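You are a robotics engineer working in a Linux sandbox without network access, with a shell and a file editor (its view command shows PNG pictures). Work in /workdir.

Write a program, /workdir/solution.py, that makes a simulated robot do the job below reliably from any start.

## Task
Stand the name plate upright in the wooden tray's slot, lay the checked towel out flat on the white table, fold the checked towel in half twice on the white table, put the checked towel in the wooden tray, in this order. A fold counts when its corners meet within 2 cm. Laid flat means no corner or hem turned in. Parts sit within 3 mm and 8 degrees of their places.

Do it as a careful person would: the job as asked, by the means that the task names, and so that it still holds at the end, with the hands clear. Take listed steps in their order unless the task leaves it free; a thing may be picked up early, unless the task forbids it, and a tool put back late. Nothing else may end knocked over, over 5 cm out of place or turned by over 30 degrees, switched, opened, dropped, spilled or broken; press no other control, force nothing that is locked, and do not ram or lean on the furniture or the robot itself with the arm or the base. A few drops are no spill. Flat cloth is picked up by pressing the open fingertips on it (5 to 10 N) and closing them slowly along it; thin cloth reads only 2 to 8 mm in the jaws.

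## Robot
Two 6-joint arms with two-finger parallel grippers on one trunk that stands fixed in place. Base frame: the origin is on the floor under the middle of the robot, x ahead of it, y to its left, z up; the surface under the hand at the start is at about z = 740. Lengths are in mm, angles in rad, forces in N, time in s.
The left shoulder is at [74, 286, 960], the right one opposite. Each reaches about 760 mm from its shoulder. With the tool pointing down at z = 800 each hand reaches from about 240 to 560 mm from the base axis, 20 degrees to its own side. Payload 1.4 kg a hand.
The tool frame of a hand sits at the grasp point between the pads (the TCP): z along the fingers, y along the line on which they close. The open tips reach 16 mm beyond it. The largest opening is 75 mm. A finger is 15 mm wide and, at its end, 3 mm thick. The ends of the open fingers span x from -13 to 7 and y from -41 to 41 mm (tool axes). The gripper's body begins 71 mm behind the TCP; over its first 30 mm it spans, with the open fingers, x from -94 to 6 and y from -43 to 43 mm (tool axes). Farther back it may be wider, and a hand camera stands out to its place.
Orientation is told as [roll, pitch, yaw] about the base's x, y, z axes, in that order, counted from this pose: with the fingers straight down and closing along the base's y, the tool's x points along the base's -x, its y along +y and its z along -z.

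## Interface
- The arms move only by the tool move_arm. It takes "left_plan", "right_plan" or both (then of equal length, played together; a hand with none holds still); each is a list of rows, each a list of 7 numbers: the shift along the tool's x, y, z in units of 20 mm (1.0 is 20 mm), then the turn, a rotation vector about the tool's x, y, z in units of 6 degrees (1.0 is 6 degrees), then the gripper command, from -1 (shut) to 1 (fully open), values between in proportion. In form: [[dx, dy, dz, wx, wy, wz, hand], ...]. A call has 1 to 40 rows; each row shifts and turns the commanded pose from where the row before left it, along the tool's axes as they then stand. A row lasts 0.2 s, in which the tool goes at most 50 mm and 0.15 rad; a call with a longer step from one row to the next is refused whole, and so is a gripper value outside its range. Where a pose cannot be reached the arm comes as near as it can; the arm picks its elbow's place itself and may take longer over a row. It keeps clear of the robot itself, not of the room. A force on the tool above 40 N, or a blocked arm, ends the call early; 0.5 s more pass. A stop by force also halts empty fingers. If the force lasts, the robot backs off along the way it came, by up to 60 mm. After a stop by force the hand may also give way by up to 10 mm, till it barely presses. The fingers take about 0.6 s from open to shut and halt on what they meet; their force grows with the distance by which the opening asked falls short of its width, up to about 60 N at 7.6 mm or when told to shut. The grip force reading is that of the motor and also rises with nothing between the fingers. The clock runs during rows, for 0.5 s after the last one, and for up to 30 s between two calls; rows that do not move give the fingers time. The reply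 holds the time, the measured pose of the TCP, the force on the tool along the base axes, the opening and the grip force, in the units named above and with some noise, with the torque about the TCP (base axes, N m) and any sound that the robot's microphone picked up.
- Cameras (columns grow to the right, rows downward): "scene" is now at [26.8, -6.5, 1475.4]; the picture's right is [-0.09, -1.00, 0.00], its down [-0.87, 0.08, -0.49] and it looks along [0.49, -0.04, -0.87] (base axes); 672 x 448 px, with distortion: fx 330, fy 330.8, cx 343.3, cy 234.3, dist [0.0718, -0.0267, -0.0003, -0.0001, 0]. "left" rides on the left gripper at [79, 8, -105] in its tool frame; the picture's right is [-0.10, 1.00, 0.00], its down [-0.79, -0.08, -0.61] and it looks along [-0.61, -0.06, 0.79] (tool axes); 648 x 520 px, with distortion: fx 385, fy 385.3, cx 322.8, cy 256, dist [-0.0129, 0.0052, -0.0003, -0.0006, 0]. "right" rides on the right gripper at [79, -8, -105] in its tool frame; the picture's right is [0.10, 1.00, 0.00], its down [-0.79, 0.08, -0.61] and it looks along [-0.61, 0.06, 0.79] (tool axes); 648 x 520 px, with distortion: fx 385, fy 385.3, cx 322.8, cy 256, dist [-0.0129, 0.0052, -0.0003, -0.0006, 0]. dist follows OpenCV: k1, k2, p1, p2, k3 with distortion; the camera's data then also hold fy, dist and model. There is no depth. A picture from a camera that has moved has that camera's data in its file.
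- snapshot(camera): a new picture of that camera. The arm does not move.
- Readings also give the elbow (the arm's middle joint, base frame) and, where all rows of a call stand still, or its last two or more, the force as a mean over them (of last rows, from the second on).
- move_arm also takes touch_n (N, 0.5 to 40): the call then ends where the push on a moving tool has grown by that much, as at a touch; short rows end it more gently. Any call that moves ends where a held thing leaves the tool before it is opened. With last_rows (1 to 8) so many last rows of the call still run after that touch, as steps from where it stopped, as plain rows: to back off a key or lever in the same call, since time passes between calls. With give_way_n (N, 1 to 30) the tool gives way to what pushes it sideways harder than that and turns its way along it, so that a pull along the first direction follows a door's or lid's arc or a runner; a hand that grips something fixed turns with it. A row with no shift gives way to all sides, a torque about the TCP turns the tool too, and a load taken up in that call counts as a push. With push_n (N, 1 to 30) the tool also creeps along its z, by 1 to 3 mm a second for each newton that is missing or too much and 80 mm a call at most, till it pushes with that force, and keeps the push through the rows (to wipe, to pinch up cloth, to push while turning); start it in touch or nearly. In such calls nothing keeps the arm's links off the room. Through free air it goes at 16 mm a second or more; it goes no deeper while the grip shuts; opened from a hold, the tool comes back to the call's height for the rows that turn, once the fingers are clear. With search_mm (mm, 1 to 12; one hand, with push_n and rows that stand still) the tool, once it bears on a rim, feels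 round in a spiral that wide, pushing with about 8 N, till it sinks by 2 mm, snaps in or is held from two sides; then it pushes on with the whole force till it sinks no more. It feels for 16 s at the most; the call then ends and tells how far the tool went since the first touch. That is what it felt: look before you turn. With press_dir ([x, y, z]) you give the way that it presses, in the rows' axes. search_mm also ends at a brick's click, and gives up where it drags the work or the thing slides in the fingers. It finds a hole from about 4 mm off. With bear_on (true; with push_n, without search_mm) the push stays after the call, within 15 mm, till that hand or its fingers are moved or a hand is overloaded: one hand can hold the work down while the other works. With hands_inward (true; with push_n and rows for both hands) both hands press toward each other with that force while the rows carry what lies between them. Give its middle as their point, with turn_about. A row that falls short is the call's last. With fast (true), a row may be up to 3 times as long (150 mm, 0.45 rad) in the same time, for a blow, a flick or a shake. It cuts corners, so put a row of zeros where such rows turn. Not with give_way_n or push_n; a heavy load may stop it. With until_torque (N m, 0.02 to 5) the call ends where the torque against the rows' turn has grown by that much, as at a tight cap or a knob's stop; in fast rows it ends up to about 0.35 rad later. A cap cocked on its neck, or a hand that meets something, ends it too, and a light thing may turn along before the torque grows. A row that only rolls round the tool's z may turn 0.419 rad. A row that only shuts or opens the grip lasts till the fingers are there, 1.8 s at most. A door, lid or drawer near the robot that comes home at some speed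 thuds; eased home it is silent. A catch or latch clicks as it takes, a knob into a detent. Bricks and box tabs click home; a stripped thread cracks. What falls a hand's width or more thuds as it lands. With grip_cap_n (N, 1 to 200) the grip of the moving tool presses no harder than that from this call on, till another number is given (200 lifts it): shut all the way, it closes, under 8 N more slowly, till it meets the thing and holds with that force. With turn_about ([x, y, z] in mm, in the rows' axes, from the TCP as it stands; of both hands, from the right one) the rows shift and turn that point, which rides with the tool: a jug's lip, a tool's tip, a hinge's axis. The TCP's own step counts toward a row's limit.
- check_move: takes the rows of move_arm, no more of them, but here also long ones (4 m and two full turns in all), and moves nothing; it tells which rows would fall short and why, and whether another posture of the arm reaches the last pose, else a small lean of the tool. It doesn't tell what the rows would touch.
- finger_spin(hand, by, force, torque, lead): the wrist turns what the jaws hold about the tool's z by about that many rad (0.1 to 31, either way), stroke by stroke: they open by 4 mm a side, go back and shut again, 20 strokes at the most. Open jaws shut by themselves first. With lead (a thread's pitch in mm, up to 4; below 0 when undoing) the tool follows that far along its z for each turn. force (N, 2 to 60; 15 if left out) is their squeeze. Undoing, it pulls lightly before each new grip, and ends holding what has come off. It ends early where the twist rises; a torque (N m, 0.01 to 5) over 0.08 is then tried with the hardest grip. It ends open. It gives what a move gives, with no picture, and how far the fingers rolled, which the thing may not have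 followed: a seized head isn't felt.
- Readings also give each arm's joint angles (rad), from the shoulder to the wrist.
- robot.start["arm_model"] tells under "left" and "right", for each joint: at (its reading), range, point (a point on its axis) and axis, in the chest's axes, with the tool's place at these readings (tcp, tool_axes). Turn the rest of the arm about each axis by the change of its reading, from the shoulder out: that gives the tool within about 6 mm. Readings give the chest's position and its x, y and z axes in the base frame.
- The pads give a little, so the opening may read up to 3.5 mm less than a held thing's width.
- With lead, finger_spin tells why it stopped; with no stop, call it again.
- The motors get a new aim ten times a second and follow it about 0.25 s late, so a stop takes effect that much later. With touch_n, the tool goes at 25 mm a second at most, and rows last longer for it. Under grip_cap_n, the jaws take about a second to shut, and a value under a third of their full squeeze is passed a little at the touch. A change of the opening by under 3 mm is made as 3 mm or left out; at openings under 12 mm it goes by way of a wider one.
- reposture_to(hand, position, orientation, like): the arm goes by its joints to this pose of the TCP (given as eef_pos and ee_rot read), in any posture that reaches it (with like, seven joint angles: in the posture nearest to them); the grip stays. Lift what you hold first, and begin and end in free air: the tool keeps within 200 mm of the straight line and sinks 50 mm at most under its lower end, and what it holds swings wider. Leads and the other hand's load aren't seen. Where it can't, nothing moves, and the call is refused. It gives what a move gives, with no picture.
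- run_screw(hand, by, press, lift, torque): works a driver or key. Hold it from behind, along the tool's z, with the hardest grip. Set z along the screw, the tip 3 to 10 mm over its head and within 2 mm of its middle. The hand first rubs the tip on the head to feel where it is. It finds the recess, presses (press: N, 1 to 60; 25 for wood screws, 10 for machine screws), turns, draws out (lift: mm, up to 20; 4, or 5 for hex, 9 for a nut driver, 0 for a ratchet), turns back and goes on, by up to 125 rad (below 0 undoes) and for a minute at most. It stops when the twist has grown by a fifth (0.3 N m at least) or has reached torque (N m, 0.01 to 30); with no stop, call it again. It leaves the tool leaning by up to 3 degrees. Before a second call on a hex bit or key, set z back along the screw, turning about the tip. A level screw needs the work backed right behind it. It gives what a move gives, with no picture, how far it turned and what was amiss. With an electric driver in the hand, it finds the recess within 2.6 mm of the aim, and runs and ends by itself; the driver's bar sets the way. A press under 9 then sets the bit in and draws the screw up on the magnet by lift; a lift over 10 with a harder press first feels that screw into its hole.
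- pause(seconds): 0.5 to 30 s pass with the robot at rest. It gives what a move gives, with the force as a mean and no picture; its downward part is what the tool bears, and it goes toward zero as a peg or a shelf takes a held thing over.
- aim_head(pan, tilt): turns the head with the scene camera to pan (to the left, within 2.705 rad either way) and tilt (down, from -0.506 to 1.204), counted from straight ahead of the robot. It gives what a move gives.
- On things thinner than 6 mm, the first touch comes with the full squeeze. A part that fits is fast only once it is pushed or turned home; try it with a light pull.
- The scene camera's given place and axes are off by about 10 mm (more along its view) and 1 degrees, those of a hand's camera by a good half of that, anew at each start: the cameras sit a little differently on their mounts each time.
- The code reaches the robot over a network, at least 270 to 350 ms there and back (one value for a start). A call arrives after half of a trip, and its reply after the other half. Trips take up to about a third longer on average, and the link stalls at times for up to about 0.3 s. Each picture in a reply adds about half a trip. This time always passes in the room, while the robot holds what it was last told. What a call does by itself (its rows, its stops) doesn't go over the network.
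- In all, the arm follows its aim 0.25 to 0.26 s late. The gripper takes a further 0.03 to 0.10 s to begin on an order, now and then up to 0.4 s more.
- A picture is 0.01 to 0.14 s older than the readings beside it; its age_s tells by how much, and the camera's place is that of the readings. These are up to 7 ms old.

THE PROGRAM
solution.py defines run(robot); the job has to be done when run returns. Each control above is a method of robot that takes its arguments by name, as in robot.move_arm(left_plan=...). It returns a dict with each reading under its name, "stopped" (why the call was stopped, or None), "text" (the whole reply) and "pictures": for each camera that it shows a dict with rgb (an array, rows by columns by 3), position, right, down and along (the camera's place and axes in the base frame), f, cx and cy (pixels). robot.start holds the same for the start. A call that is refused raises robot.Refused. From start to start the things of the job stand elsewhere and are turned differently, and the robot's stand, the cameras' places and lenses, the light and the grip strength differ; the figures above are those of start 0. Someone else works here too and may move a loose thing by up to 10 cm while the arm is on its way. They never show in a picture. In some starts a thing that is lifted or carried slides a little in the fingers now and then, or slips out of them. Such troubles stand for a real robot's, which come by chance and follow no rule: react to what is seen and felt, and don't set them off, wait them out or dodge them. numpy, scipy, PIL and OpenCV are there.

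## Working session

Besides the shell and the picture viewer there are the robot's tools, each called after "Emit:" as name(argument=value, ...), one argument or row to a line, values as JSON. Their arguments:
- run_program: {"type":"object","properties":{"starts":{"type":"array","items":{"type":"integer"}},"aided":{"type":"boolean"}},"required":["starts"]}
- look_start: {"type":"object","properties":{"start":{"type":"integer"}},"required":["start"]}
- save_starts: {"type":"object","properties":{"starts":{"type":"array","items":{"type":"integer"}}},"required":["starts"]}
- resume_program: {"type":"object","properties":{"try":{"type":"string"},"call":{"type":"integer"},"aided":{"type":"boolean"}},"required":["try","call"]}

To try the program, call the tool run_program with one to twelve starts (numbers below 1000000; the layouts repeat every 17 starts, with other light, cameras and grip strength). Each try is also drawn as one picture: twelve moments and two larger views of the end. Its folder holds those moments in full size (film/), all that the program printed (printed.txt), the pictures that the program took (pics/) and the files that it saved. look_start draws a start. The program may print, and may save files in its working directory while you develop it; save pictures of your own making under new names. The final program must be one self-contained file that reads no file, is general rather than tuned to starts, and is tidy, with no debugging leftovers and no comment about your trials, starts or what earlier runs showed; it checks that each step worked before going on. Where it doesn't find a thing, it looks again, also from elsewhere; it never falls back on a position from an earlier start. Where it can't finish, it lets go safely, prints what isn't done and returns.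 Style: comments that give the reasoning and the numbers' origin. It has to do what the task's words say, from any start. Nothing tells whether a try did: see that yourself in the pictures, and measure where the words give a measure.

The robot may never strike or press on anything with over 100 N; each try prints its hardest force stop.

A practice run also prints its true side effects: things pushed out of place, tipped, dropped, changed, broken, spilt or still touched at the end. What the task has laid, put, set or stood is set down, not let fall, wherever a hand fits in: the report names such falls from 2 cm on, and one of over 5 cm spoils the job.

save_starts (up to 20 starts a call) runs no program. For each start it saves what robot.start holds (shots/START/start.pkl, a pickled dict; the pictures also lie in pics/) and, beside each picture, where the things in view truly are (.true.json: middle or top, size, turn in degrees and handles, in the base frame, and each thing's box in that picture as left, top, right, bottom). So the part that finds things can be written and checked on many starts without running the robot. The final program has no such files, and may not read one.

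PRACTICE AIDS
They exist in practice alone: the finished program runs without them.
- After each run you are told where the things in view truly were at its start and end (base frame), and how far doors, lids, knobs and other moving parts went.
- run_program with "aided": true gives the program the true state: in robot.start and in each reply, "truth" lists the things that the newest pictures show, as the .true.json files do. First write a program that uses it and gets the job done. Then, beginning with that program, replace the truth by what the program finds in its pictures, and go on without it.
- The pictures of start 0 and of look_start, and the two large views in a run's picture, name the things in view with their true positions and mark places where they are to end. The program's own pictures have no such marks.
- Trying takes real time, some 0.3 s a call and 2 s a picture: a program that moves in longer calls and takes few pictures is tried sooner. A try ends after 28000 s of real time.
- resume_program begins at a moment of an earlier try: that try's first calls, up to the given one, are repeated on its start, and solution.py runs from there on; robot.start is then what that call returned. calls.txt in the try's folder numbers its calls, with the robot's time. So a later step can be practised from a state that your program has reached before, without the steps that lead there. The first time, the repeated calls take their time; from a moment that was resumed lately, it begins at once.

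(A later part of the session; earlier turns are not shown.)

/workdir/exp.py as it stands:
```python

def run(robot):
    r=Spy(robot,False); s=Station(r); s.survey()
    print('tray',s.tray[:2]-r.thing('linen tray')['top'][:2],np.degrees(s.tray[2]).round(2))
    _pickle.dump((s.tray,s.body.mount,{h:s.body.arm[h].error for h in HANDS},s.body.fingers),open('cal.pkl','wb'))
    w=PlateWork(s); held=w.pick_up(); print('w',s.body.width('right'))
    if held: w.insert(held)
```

```bash
cd /workdir && ls && wc -l src/*.py tools/* exp.py expc.py
```

```text
__pycache__
core0.py
exp.py
expc.py
pics
runs
shots
solution.py
src
start0
tmp
tools
  341 src/a_core.py
  145 src/b_tray.py
  152 src/c_plate.py
   42 src/dev.py
  194 src/j_job.py
    2 tools/build.sh
   16 tools/geo.py
   13 tools/last.sh
   16 tools/mont.py
   35 tools/off.py
   11 tools/pk.py
   65 tools/reg.py
   13 tools/tips.py
   17 tools/top.py
    7 exp.py
   44 expc.py
 1113 total
```

```bash
cd /workdir && cat src/a_core.py
```

```text
import numpy as np
import cv2
from scipy import ndimage, optimize
from scipy.spatial.transform import Rotation

HANDS = ("left", "right")
SIDE = {"left": 1.0, "right": -1.0}
OTHER = {"left": "right", "right": "left"}
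UP = np.array([0.0, 0.0, 1.0])
TABLE_Z = 740.0                       # given height of the work surface
TIP = 16.0                            # the fingertips reach this far beyond the TCP
OPEN_MM = 75.0
DOWN = np.diag([-1.0, 1.0, -1.0])     # tool axes at roll = pitch = yaw = 0


class Trouble(Exception):
    """A step cannot be done."""


# ---------------------------------------------------------------- geometry

def vec(*v):
    return np.array(v, float)


def norm(v):
    return float(np.linalg.norm(v))


def unit(v):
    return np.asarray(v, float) / max(norm(v), 1e-9)


def at_height(p, z):
    return vec(p[0], p[1], z)


def heading(v):
    return float(np.arctan2(v[1], v[0]))


def along(angle):
    return vec(np.cos(angle), np.sin(angle), 0.0)


def wrap(angle, period=2 * np.pi):
    return (angle + period / 2) % period - period / 2


def rot(v):
    return Rotation.from_rotvec(v).as_matrix()


def rotvec(R):
    return Rotation.from_matrix(R).as_rotvec()


def tool_down(yaw, lean=0.0, roll=0.0):
    """Fingers down with the hand camera looking toward yaw; lean swings the fingertips
    that way (about the closing line), roll swings them to the left of it."""
    cy, sy, cl, sl, cr, sr = np.cos(yaw), np.sin(yaw), np.cos(lean), np.sin(lean), np.cos(roll), np.sin(roll)
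    return (np.array([[cy, -sy, 0], [sy, cy, 0], [0, 0, 1]]) @ np.array([[cl, 0, -sl], [0, 1, 0], [sl, 0, cl]])
            @ np.array([[1, 0, 0], [0, cr, -sr], [0, sr, cr]]) @ DOWN)


# ---------------------------------------------------------------- arm kinematics

class Arm:
    """Closed-form kinematics; the lengths and limits are taken from the robot's arm_model.
    Joints here: azimuth, shoulder, elbow, wrist pitch, wrist side tilt, roll."""

    def __init__(self, model, chest):
        point, axis = np.array(model["point"]) + chest, np.array(model["axis"])
        at, limits = np.array(model["at"]), np.array(model["range"])
        self.base = at_height(point[0], point[1][2])
        self.offset = norm(point[1] - self.base)
        self.upper, self.fore = norm(point[3] - point[1]), norm(point[4] - point[3])
        self.crank = at[1] + at[3] - np.arccos((point[4] - point[3])[2] / self.fore)
        wrist = point[6] + axis[6] * ((point[5] - point[6]) @ axis[6])
        self.link = norm(wrist - point[4])
        self.tcp = np.array(model["tool_axes"]) @ (np.array(model["tcp"]) + chest - wrist)
        self.limits = np.array([[-2.5, 2.5], limits[1], limits[3], limits[4],
                                limits[5] - np.pi / 2, limits[6]])
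        self.error = np.zeros(6)

    def points(self, q):
        """Shoulder, elbow, wrist pitch joint and wrist centre."""
        out = along(q[0])
        pts = [self.base + self.offset * out]
        for length, a in ((self.upper, q[1]), (self.fore, q[1] + q[2] - self.crank),
                          (self.link, q[1] + q[2] + q[3])):
            pts.append(pts[-1] + length * (out * np.sin(a) + UP * np.cos(a)))
        return pts

    def pose(self, q):
        R = self.axes(q[0], q[1] + q[2] + q[3], q[4], q[5])
        return self.points(q)[3] + R @ self.tcp, R

    @staticmethod
    def axes(azimuth, pitch, side, roll):
        return rot(UP * azimuth) @ Rotation.from_euler("YXZ", [pitch, side, roll]).as_matrix()

    def angles(self, p, R):
        """The inverse of axes."""
        azimuth = heading(p - R @ self.tcp - self.base)
        c, s = np.cos(azimuth), np.sin(azimuth)
        M = np.array([[c, s, 0], [-s, c, 0], [0, 0, 1]]) @ R
        return vec(azimuth, np.arctan2(M[0, 2], M[2, 2]) % (2 * np.pi),
                   -np.arcsin(np.clip(M[1, 2], -1, 1)), np.arctan2(M[1, 0], M[1, 1]))

    def true(self, p, R, error=None):
        """Where the hand is when it reads (p, R). The error is a shift and an offset in each of
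        the three wrist joints; these turn the hand about the TCP."""
        error = self.error if error is None else error
        return p + error[:3], self.axes(*(self.angles(p, R) + np.r_[0, error[3:]]))

    def read(self, p, R):
        return self.true(p, R, -self.error)

    def joints(self, p, R):
        """The elbow-up solution, or None beyond the arm's length."""
        w = p - R @ self.tcp - self.base
        azimuth, pitch, side, roll = self.angles(p, R)
        r = np.hypot(w[0], w[1]) - self.offset - self.link * np.sin(pitch)
        z = w[2] - self.link * np.cos(pitch)
        bend = (r * r + z * z - self.upper ** 2 - self.fore ** 2) / (2 * self.upper * self.fore)
        if abs(bend) >= 1:
            return None
        bend = np.arccos(bend)
        shoulder = np.arctan2(r, z) - np.arctan2(self.fore * np.sin(bend), self.upper + self.fore * np.cos(bend))
        elbow = bend + self.crank
        return vec(azimuth, shoulder, elbow, pitch - shoulder - elbow, side, roll)

    def margin(self, p, R):
        """Rad left to the nearest joint limit; a nearly straight elbow counts as one."""
        q = self.joints(*self.read(p, R))
        if q is None:
            return -1.0
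        return float(min((q - self.limits[:, 0]).min(), (self.limits[:, 1] - q).min(),
                         q[2] - self.crank - 0.3))

    def reach(self, tip, yaw, lean=0.0, on_table=False, yaw_cost=1.0):
        """The pose with the fingertips at tip that is nearest to the wished yaw and lean.
        On the table both tips must be level, and beyond 38 degrees of lean the camera would touch."""
        leans = np.arange(-10, 39, 4) if on_table else np.arange(-10, 91, 8)
        rolls = [0] if on_table else np.arange(-60, 61, 10)
        grid = np.radians([(t, l, r) for t in np.arange(-90, 91, 10) for l in leans for r in rolls])
        grid = np.vstack([[0, lean, 0], grid])
        cost = (yaw_cost * grid[:, 0]) ** 2 + (grid[:, 1] - lean) ** 2 + 1.5 * grid[:, 2] ** 2
        for turn, tilt, roll in grid[np.argsort(cost, kind="stable")]:
            R = tool_down(yaw + turn, tilt, roll)
            p = tip - TIP * R[:, 2]
            if self.margin(p, R) > 0.1 and (not on_table or self.margin(p + 60 * UP, R) > 0.05):
                return p, R
        return None


# ---------------------------------------------------------------- cameras

class View:
    """A picture with the pinhole model of its camera (R: right, down, along as columns)."""

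    def __init__(self, picture, camera="scene"):
        self.camera, self.tool, self.opening = camera, None, OPEN_MM
        self.rgb = np.ascontiguousarray(picture["rgb"][:, :, :3]).astype(np.uint8)
        self.K = np.array([[picture["f"], 0, picture["cx"]],
                           [0, picture.get("fy", picture["f"]), picture["cy"]], [0, 0, 1.0]])
        self.dist = np.array(picture.get("dist", np.zeros(5)), float)
        axes = np.array([picture["right"], picture["down"], picture["along"]], float).T
        self.R = Rotation.from_matrix(axes).as_matrix()
        self.p = np.array(picture["position"], float)
        self.given = self.p, self.R

    def hues(self, blur=0.8):
        """log(R/G) and log(G/B): shadows hardly change these."""
        f = cv2.GaussianBlur(self.rgb.astype(np.float32), (0, 0), blur) + 4
        return np.log(f[..., 0] / f[..., 1]), np.log(f[..., 1] / f[..., 2])

    def hidden(self):
        """The pixels that a hand camera's own fingers and gripper cover, with a margin."""
        mask = np.zeros(self.rgb.shape[:2], np.uint8)
        if self.tool is not None:
            p, R = self.tool
            for side in (-1, 1):
                finger = [(x, side * (self.opening / 2 + y), z) for x, y, z in
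                          ((7, 0, 16), (7, 3, 16), (-13, 0, 16), (7, 27, -50), (-50, 0, -60), (7, 0, -75), (7, 20, -75))]
                cv2.fillConvexPoly(mask, cv2.convexHull(self.project(p + finger @ R.T).astype(np.int32)), 1)
            mask[int(self.project(p + R @ vec(6, 0, -64))[1]):] = 1
        return cv2.dilate(mask, np.ones((13, 13), np.uint8)) > 0

    def inside(self, pixels, margin=0):
        rows, columns = self.rgb.shape[:2]
        return ((pixels >= margin) & (pixels <= vec(columns - 1, rows - 1) - margin)).all(-1)

    def project(self, points):
        points = np.asarray(points, float)
        c = (points - self.p) @ self.R
        depth = np.maximum(c[..., 2], 1e-3)
        x, y = c[..., 0] / depth, c[..., 1] / depth
        r2 = np.minimum(x * x + y * y, 2.2)       # the lens polynomial holds only within the picture
        k1, k2, p1, p2, k3 = self.dist[:5]
        gain = 1 + r2 * (k1 + r2 * (k2 + r2 * k3))
        u = x * gain + 2 * p1 * x * y + p2 * (r2 + 2 * x * x)
        v = y * gain + p1 * (r2 + 2 * y * y) + 2 * p2 * x * y
        return np.stack([self.K[0, 0] * u + self.K[0, 2], self.K[1, 1] * v + self.K[1, 2]], -1)

    def rays(self, pixels):
        pixels = np.asarray(pixels, float)
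        flat = cv2.undistortPoints(pixels.reshape(-1, 1, 2), self.K, self.dist).reshape(-1, 2)
        d = np.c_[flat, np.ones(len(flat))] @ self.R.T
        return (d / np.linalg.norm(d, axis=1, keepdims=True)).reshape(pixels.shape[:-1] + (3,))

    def on_level(self, pixels, z):
        d = self.rays(pixels)
        return self.p + d * ((z - self.p[2]) / np.minimum(d[..., 2], -1e-3))[..., None]


# ---------------------------------------------------------------- motion

ROW_MM, ROW_RAD = 20.0, np.radians(6.0)      # the units of a move_arm row


class Body:
    """Moves the arms to poses in the base frame. Rows are relative, so the commanded pose
    (aim) is kept here; it differs from the measured one when a hand presses on something."""

    def __init__(self, robot):
        self.robot, self.now = robot, robot.start
        chest = np.array(self.now["chest position"], float)
        self.arm = {h: Arm(robot.start["arm_model"][h], chest) for h in HANDS}
        self.grip = {h: 1.0 for h in HANDS}
        self.told = {h: self.reading(h) for h in HANDS}
        self.mount = {camera: np.zeros(6) for camera in ("scene",) + HANDS}    # shift and turn, camera axes
        self.seat = {}                                                         # hand cameras, tool axes
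        for hand in HANDS:
            view, (p, R) = View(robot.start["pictures"][hand]), self.reading(hand)
            self.seat[hand] = R.T @ (view.p - p), R.T @ view.R

    def reading(self, hand):
        R = Rotation.from_euler("xyz", self.now[hand + "_ee_rot"]).as_matrix() @ DOWN
        return np.array(self.now[hand + "_eef_pos"], float), R

    def pose(self, hand):
        return self.arm[hand].true(*self.reading(hand))

    def aim(self, hand):
        return self.arm[hand].true(*self.told[hand])

    def tip(self, hand):
        p, R = self.pose(hand)
        return p + TIP * R[:, 2]

    def width(self, hand):
        return float(self.now[hand + "_grip_width"])

    def look(self, camera):
        view = View(self.robot.snapshot(camera=camera)["pictures"][camera], camera)
        if camera in HANDS:
            view.opening = self.width(camera)
        return self.correct(view)

    def correct(self, view):
        """Puts the view's camera where it truly is; a hand's view also gets the tool's pose."""
        p, R = view.given
        if view.camera in HANDS:
            shift, turn = self.seat[view.camera]
            view.tool = self.arm[view.camera].true(p - R @ turn.T @ shift, R @ turn.T)
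            p, R = view.tool[0] + view.tool[1] @ shift, view.tool[1] @ turn
        mount = self.mount[view.camera]
        view.p, view.R = p + R @ mount[:3], R @ rot(mount[3:])
        return view

    def play(self, paths, **options):
        """paths: for each hand a list of (position, axes, grip), one for each row."""
        count = max(len(path) for path in paths.values())
        paths = {h: [(*self.arm[h].read(p, R), grip) for p, R, grip in path] for h, path in paths.items()}
        plans = {}
        for hand, path in paths.items():
            p0, R0 = self.told[hand]
            rows = []
            for p, R, grip in list(path) + [path[-1]] * (count - len(path)):
                row = np.r_[R0.T @ (p - p0) / ROW_MM, rotvec(R0.T @ R) / ROW_RAD, np.clip(grip, -1, 1)]
                rows.append([float(x) for x in row])
                p0, R0 = p, R
            plans[hand] = rows
        for first in range(0, count, 40):
            part = {hand + "_plan": rows[first:first + 40] for hand, rows in plans.items()}
            self.now = self.robot.move_arm(**part, **options)
            for hand in plans:
                self.grip[hand] = part[hand + "_plan"][-1][6]
            if self.now["stopped"]:
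                break
        for hand, path in paths.items():
            p, R = self.reading(hand)
            astray = norm(p - path[-1][0]) > 35 or norm(rotvec(R.T @ path[-1][1])) > 0.12
            self.told[hand] = (p, R) if self.now["stopped"] or astray else path[-1][:2]
        return self.now["stopped"]

    def route(self, hand, start, goal, count, by_joints):
        """count poses from start to goal, on a straight line or evenly in the joints."""
        arm = self.arm[hand]
        steps = np.arange(1, count + 1) / count
        if by_joints:
            q0, q1 = arm.joints(*start), arm.joints(*goal)
            if q0 is not None and q1 is not None:
                return [arm.pose(q0 + s * (q1 - q0)) for s in steps]
        turn = rotvec(start[1].T @ goal[1])
        return [(start[0] + s * (goal[0] - start[0]), start[1] @ rot(s * turn)) for s in steps]

    def move(self, goals, step=40.0, by_joints=False, grip=None, rest=0, **options):
        """goals: for each hand a pose or a list of poses, passed together, at step mm a row."""
        goals = {h: g if isinstance(g, list) else [g] for h, g in goals.items()}
        last = {h: self.aim(h) for h in goals}
        paths = {h: [] for h in goals}
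        for k in range(max(len(g) for g in goals.values())):
            ends = {h: g[min(k, len(g) - 1)] for h, g in goals.items()}
            count = 1
            while True:
                legs = {h: self.route(h, last[h], ends[h], count, by_joints) for h in goals}
                over = max(max(norm(b[0] - a[0]) / step, norm(rotvec(a[1].T @ b[1])) / 0.14)
                           for h, leg in legs.items() for a, b in zip([last[h]] + leg, leg))
                if over <= 1.0:
                    break
                count = max(count + 1, int(count * over))
            for h, leg in legs.items():
                paths[h] += [(p, R, self.grip[h] if grip is None else grip) for p, R in leg]
            last = ends
        return self.play({h: path + path[-1:] * rest for h, path in paths.items()}, **options)

    def jaws(self, hands, grip, rows=4, rest=2, **options):
        """Brings the fingers to grip over that many rows while the arms stand still."""
        paths = {}
        for hand in hands:
            values = list(np.linspace(self.grip[hand], grip, rows + 1)[1:]) + [grip] * rest
            paths[hand] = [(*self.aim(hand), g) for g in values]
        return self.play(paths, **options)


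def opening(mm):
    """The gripper command for that opening."""
    return 2.0 * mm / OPEN_MM - 1.0
```

```bash
cd /workdir && cat src/b_tray.py
```

```text
# ---------------------------------------------------------------- the tray, and calibration on it

# Tray frame: origin in the middle of its floor, the slot's box on the -x wall. Sizes as measured.
TRAY_HALF, RIM_Z = vec(145, 112.5), 770.0
BOX_X, BOX_HALF, BOX_Z = -153.5, vec(8.8, 33), 770.5
SLOT_HALF = vec(4.75, 28.75)
CAMERA_SPREAD = vec(6, 6, 8, 0.011, 0.011, 0.011)     # a hand camera's stated error: mm, rad
APEX = vec(6, 1.2, TIP)      # the fingertip's corner that the hand camera sees; y counts from the pad


def into(frame, points):
    """Table points in a frame (x, y, yaw)."""
    return (np.asarray(points)[..., :2] - frame[:2]) @ rot(UP * frame[2])[:2, :2]


def out_of(frame, points):
    return np.asarray(points, float) @ rot(UP * frame[2])[:2, :2].T + frame[:2]


def tray_miss(view, rays, tray):
    """By how many pixels these rays (camera axes) pass outside the tray: two boxes with rounded edges."""
    d = rays @ view.R.T
    fall = np.maximum(-d[:, 2], 0.05)
    run = d[:, :2] @ rot(UP * tray[2])[:2, :2]
    misses = []
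    for centre, half, top, corner, bevel, foot in ((0, TRAY_HALF, RIM_Z, 8.5, 3.5, 2.0),
                                                   (BOX_X, BOX_HALF, BOX_Z, 2.5, 1.0, 0.0)):
        depth = (view.p[2] - np.linspace(TABLE_Z + bevel, top - bevel, 6)[:, None]) / fall
        points = into(tray, view.p + depth[..., None] * d) - vec(centre, 0)
        beyond = np.abs(points) - half + corner
        out = np.maximum(beyond, 0)
        length = np.linalg.norm(out, axis=-1)
        level = length + np.minimum(beyond.max(-1), 0) - corner + bevel + np.linspace(foot, 0, 6)[:, None]
        slant = (np.sign(points) * out * run).sum(-1) / np.maximum(length, 1e-6)
        misses.append(((level * fall / np.hypot(fall, slant) - bevel) / depth).min(0))
    return np.minimum(*misses) * view.K[0, 0]


def wood_outline(view, near=None):
    """Pixels on the tray's outline, or None. Its wood is about 0.45 yellower than the table."""
    red, yellow = view.hues()
    blue = view.rgb[..., 2]
    pale = np.median(yellow[blue >= np.percentile(blue, 85)])
    labels, _ = ndimage.label(ndimage.binary_opening((yellow > pale + 0.3) & (red < 1.0), iterations=2))
    best, most = None, 0.0
    for k in np.flatnonzero(np.bincount(labels.ravel())[1:] > 1500) + 1:
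        rows, columns = np.nonzero(labels == k)
        points = view.on_level(np.c_[columns, rows][::7], RIM_Z)[:, :2]
        centre = np.median(points, 0) if near is None else near[:2]
        fits = np.linalg.norm(points - centre, axis=1) < norm(TRAY_HALF) + (20 if near is None else 70)
        if fits.mean() > 0.9 and 250 < centre[0] < 800 and fits.sum() > most:
            best, most = labels == k, fits.sum()
    if best is None:
        return None
    grown = ndimage.binary_dilation(best, iterations=6)
    around = ndimage.binary_dilation(grown, iterations=6) & ~grown
    level = 0.5 * (np.median(yellow[best]) + np.median(yellow[around & (blue >= np.median(blue[around]))]))
    grown = ndimage.binary_dilation(ndimage.binary_closing(best, iterations=8), iterations=14)
    wood = ndimage.binary_opening(grown & (yellow > level))
    contours = cv2.findContours(wood.astype(np.uint8), cv2.RETR_EXTERNAL, cv2.CHAIN_APPROX_NONE)[0]
    pixels = max(contours, key=len)[:, 0]
    pixels = pixels[~view.hidden()[pixels[:, 1], pixels[:, 0]]]
    pixels = pixels[view.inside(pixels, 4)].astype(float)
    return pixels[::max(len(pixels) // 150, 1)] if len(pixels) > 60 else None


def apexes(view, width):
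    p, R = view.tool
    return np.array([p + R @ vec(APEX[0], side * (width / 2 + APEX[1]), APEX[2]) for side in (-1, 1)])


def find_fingertips(view):
    """The pixels of the fully open fingers' tops, which are far darker than any shadow on the table."""
    grey = cv2.GaussianBlur(view.rgb[..., 0].astype(np.float32), (0, 0), 0.8)
    ratio = grey / np.maximum(cv2.morphologyEx(grey, cv2.MORPH_CLOSE, np.ones((1, 91), np.uint8)), 1)
    tops = []
    for u, v in view.project(apexes(view, OPEN_MM)).astype(int):
        window = ratio[v - 60:v + 60, u - 70:u + 70]
        labels, _ = ndimage.label(window < 0.5 * (1 + np.percentile(window, 4)))
        rows, columns = np.nonzero(labels == np.bincount(labels.ravel(), (labels > 0).ravel() / window.ravel()).argmax())
        tops.append((columns[rows <= rows.min() + 2].mean() + u - 70, rows.min() + v - 60))
    return np.array(tops)


def camera_rays(view, pixels):
    return view.rays(pixels) @ view.R


def tray_pose(view, near=None):
    """The tray's (x, y, yaw) from one view, or None. The box tells its two ends apart."""
    pixels = wood_outline(view, near)
    if pixels is None:
        return None
    rays = camera_rays(view, pixels)
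    points = view.on_level(pixels, RIM_Z)[:, :2]
    guesses = [near] if near is not None else [np.r_[0.5 * (points.min(0) + points.max(0)), yaw]
                                               for yaw in np.arange(-4, 4) * np.pi / 4]
    # The fourth unknown is a margin in pixels: an uncalibrated camera shows the tray too large or small.
    fit = min((optimize.least_squares(lambda t: tray_miss(view, rays, t[:3]) - t[3], np.r_[guess, 0], loss="soft_l1",
                                      x_scale=[1, 1, 0.01, 1]) for guess in guesses), key=lambda r: r.cost)
    return np.r_[fit.x[:2], wrap(fit.x[2])] if np.median(np.abs(fit.fun)) < 1.5 and abs(fit.x[3]) < 7 else None


def calibrate(body, views, bare, tray):
    """Finds the tray's pose, the cameras' mounts and the wrists' offsets together, so that every view
    shows the same tray. The priors are the stated errors of the cameras and of the readings."""
    tips = {hand: find_fingertips(view) for hand, view in bare.items()}

    def tip_misses(hand):
        view = body.correct(bare[hand])
        return (view.project(apexes(view, OPEN_MM)) - tips[hand]).ravel() / 1.5

    # First the fingertips alone, to know which part of each picture the fingers hide.
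    for hand in HANDS:
        def mount_misses(x):
            body.mount[hand] = x * CAMERA_SPREAD
            return np.r_[x, tip_misses(hand)]
        mount_misses(optimize.least_squares(mount_misses, np.zeros(6)).x)
    outlines = [(view, wood_outline(body.correct(view), tray)) for view in views]
    outlines = [(view, camera_rays(view, pixels)) for view, pixels in outlines if pixels is not None]
    cameras = list(body.mount)
    spread = np.r_[100, 100, 1, [0.4] * 3, 10, 10, 14, [0.018] * 3,
                   CAMERA_SPREAD, CAMERA_SPREAD, ([2.5] * 3 + [0.04, 0.04, 0.08]) * 2]

    def residuals(x, soft):
        values = x * spread
        for k, camera in enumerate(cameras):
            body.mount[camera] = values[6 + 6 * k:12 + 6 * k]
        for k, hand in enumerate(HANDS):
            body.arm[hand].error = values[24 + 6 * k:30 + 6 * k]
        parts = [x]
        for view, rays in outlines:
            # The outline's pixels lie about 0.8 inside the edge; values[3:6] adjust this to each camera's blur.
            miss = tray_miss(body.correct(view), rays, tray + values[:3]) + 0.8 - values[3 + cameras.index(view.camera)]
            parts.append(miss / (1 + (miss / soft) ** 2) ** 0.35 * (0.6 if view.camera == "scene" else 0.25))
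        return np.concatenate(parts + [tip_misses(hand) for hand in HANDS])

    x = np.zeros(len(spread))
    for soft in (30.0, 4.0, 1.5):
        x = optimize.least_squares(residuals, x, args=(soft,), max_nfev=12).x
    residuals(x, 1.5)
    tray = tray + (x * spread)[:3]
    return tray, [float(np.median(np.abs(tray_miss(view, rays, tray)))) for view, rays in outlines]
```

```bash
cd /workdir && cat src/c_plate.py
```

```text
# ---------------------------------------------------------------- seeing the name plate

# Plate axes: x along the lettering of the face toward -y, z up. Its pose is (middle, axes).
PLATE_HALF = vec(28, 4, 28)
LETTERING = ("######...####..#...##...#######.##......####",     # one sign a mm, on both faces
             "######..##..##.##..##..####.....##.....##..#",
             "..##...##....####..##..####.....##.....##...",
             "..##...##....##.#.####.#.######.##......###.",
             "..##...##....##.###..###.##.....##........##",
             "..##...##....##.###..###.##.....##.........#",
             "..##....##..##..###..###.##.....##....##..##",
             "..##.....####....#....#..######.######.####.")
LETTERING_UP = 10.5        # its middle above the plate's middle


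def sample(image, pixels):
    pixels = np.asarray(pixels, np.float32)
    flat = pixels.reshape(-1, pixels.shape[-2], 2)
    return cv2.remap(image, flat[..., 0], flat[..., 1], cv2.INTER_LINEAR,
                     borderMode=cv2.BORDER_REPLICATE).reshape(pixels.shape[:-1])


def likeness(a, b):
    """Normalised correlation along the last axis."""
    a, b = a - a.mean(-1, keepdims=True), b - b.mean(-1, keepdims=True)
    return (a * b).sum(-1) / np.sqrt((a * a).sum(-1) * (b * b).sum(-1) + 1e-9)


def standing_plate(x, y, yaw):
    return vec(x, y, TABLE_Z + PLATE_HALF[2]), rot(UP * yaw)


def lettering_middle(plate):
    return plate[0] + plate[1] @ vec(0, -PLATE_HALF[1], LETTERING_UP)


class Lettering:
    """Matches the red lettering in one view; the cream plate itself hardly differs from the table."""

    def __init__(self, view):
        self.view = view
        red, yellow = view.hues(0.6)
        # Wood and lamplight are yellowish as well as reddish, the print is only red.
        tint = red - 0.5 * yellow
        ground = cv2.medianBlur(np.clip(tint * 200 + 60, 0, 255).astype(np.uint8), 27) / 200 - 0.3
        usable = (ground < 0.2) & (cv2.blur(view.rgb[..., 0], (9, 9)) > 35) & ~view.hidden()
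        self.tint = np.where(usable, tint - ground, 0).astype(np.float32)
        self.pattern = np.pad([[sign == "#" for sign in row] for row in LETTERING], ((9, 9), (5, 5))).astype(np.float32)
        up, right = np.mgrid[12.5:-13:-1, -26.5:27]
        self.points = np.stack([right, 0 * right - PLATE_HALF[1], up + LETTERING_UP], -1).reshape(-1, 3)

    def score(self, plate):
        to_camera = self.view.p - lettering_middle(plate)
        facing = -plate[1][:, 1] @ unit(to_camera)
        pixels = self.view.project(plate[0] + self.points @ plate[1].T)
        if facing < 0.08 or norm(to_camera) > 380 or not self.view.inside(pixels, -3).all():
            return 0.0
        pixel_mm = norm(to_camera) / self.view.K[0, 0]
        expected = cv2.GaussianBlur(self.pattern, (0, 0), 1.3 * pixel_mm, sigmaY=min(1.3 * pixel_mm / facing, 4.0))
        seen = sample(self.tint, pixels)
        # The print raises the tint by 0.2 or more; coloured shadows and joints stay far below.
        return float(likeness(seen, expected.ravel())) * min(seen.std() / expected.std() / 0.2, 1.0)

    def refine(self, pose_of, start):
        steps = np.vstack([np.zeros(3), np.diag([2.0, 2.0, 0.08])])
        fit = optimize.minimize(lambda x: -self.score(pose_of(*x)), start, method="Nelder-Mead",
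                                options=dict(initial_simplex=start + steps, xatol=0.05, fatol=0.002, maxfev=120))
        return -fit.fun, pose_of(*fit.x)

    def spots(self):
        """Pixels where there is more red than round about, the reddest first."""
        blurred = cv2.GaussianBlur(self.tint[:330], (0, 0), 9)
        rows, columns = np.nonzero((blurred == ndimage.maximum_filter(blurred, 81)) & (blurred > 0.008))
        order = np.argsort(-blurred[rows, columns])[:5]
        return np.c_[columns, rows][order].astype(float)

    def find(self):
        """The best match as (score, pose) for a plate that stands on the table."""
        best = 0.0, None
        for pixel in self.spots():
            spot = self.view.on_level(pixel, TABLE_Z + PLATE_HALF[2] + LETTERING_UP)
            starts = [np.r_[(spot + rot(UP * yaw) @ vec(slide, PLATE_HALF[1], 0))[:2], yaw]
                      for yaw in np.radians(np.arange(0, 360, 10)) for slide in range(-18, 19, 3)]
            starts.sort(key=lambda x: -self.score(standing_plate(*x)))
            best = max([best] + [self.refine(standing_plate, x) for x in starts[:4]], key=lambda found: found[0])
        return best


def plate_corners(plate):
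    signs = np.array([(a, b, c) for a in (-1, 1) for b in (-1, 1) for c in (-1, 1)])
    return plate[0] + (signs * PLATE_HALF) @ plate[1].T


def fit_outline(view, image, corners_of, spread, reaches):
    """Draws the outline of a convex thing to the edges where image falls off outward. corners_of
    gives its corners for a change of pose; spread is the change to be expected. Returns the change
    and the share of the outline that lies on a clear edge."""
    x = np.zeros(len(spread))
    for reach in reaches:
        start = view.project(corners_of(x * spread))
        hull = cv2.convexHull(start.astype(np.float32), returnPoints=False).ravel()
        ends, shares = [], []
        for a, b in zip(hull, np.roll(hull, -1)):
            length = norm(start[b] - start[a])
            shares += list(np.arange(3, length - 2, 2.0) / length)
            ends += [(a, b)] * (len(shares) - len(ends))
        (a, b), shares = np.array(ends).T, np.array(shares)[:, None]
        points = start[a] + shares * (start[b] - start[a])
        normals = (start[b] - start[a])[:, ::-1] * (1, -1) / np.linalg.norm(start[b] - start[a], axis=1)[:, None]
        offsets = np.arange(-reach - 1, reach + 1.01, 0.25)
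        profiles = sample(image, points[:, None] + offsets[:, None] * normals[:, None])
        falls = ndimage.uniform_filter1d(profiles[:, :-8] - profiles[:, 8:], 3, axis=1)
        edges = offsets[4:-4][falls.argmax(1)]
        weights = np.clip(falls.max(1) / 0.2, 0, 1) * view.inside(points, 3)

        def residuals(x):
            now = view.project(corners_of(x * spread))
            moved = ((now[a] + shares * (now[b] - now[a]) - points) * normals).sum(1)
            return np.r_[0.5 * weights * (moved - edges), x]

        fit = optimize.least_squares(residuals, x, loss="soft_l1", f_scale=0.1 * reach)
        x = fit.x
    return x * spread, float(np.mean((np.abs(fit.fun[:len(edges)]) < 0.6) & (weights > 0.6)))


def find_slot(view, tray):
    """The middle of the slot's dark mouth and the tray's yaw, or None."""
    def corners_of(change):
        frame = np.r_[out_of(tray, (BOX_X, 0)) + change[:2], tray[2] + change[3]]
        return np.c_[out_of(frame, SLOT_HALF * [(1, 1), (1, -1), (-1, -1), (-1, 1)]), [BOX_Z + change[2]] * 4]

    red = cv2.GaussianBlur(view.rgb[..., 0].astype(np.float32), (0, 0), 0.8)
    around = view.project(corners_of(np.zeros(4))).mean(0) + np.mgrid[-70:71:3, -30:31:3].T.reshape(-1, 2)
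    image = -red / np.percentile(sample(red, around), 70)
    change, share = fit_outline(view, image, corners_of, vec(4, 4, 3, 0.04), (14, 8, 4, 2))
    return (corners_of(change).mean(0), tray[2] + change[3]) if share > 0.7 else None


def find_held_plate(view, guess):
    """The pose of the plate in the jaws, seen against the wood, which reflects little blue; or None."""
    def pose_of(change):
        return guess[0] + guess[1] @ change[:3], guess[1] @ rot(change[3:])

    blue = cv2.GaussianBlur(view.rgb[..., 2].astype(np.float32), (0, 0), 0.8)
    yellow = view.hues()[1]
    wood = np.median(blue[yellow > np.percentile(yellow, 70)])
    image = np.minimum(blue / wood, 2.2) / 2
    change, share = fit_outline(view, image, lambda change: plate_corners(pose_of(change)),
                                vec(1.5, 3, 4, 0.08, 0.03, 0.06), (24, 14, 8, 4, 2))
    return pose_of(change) if share > 0.6 else None
```

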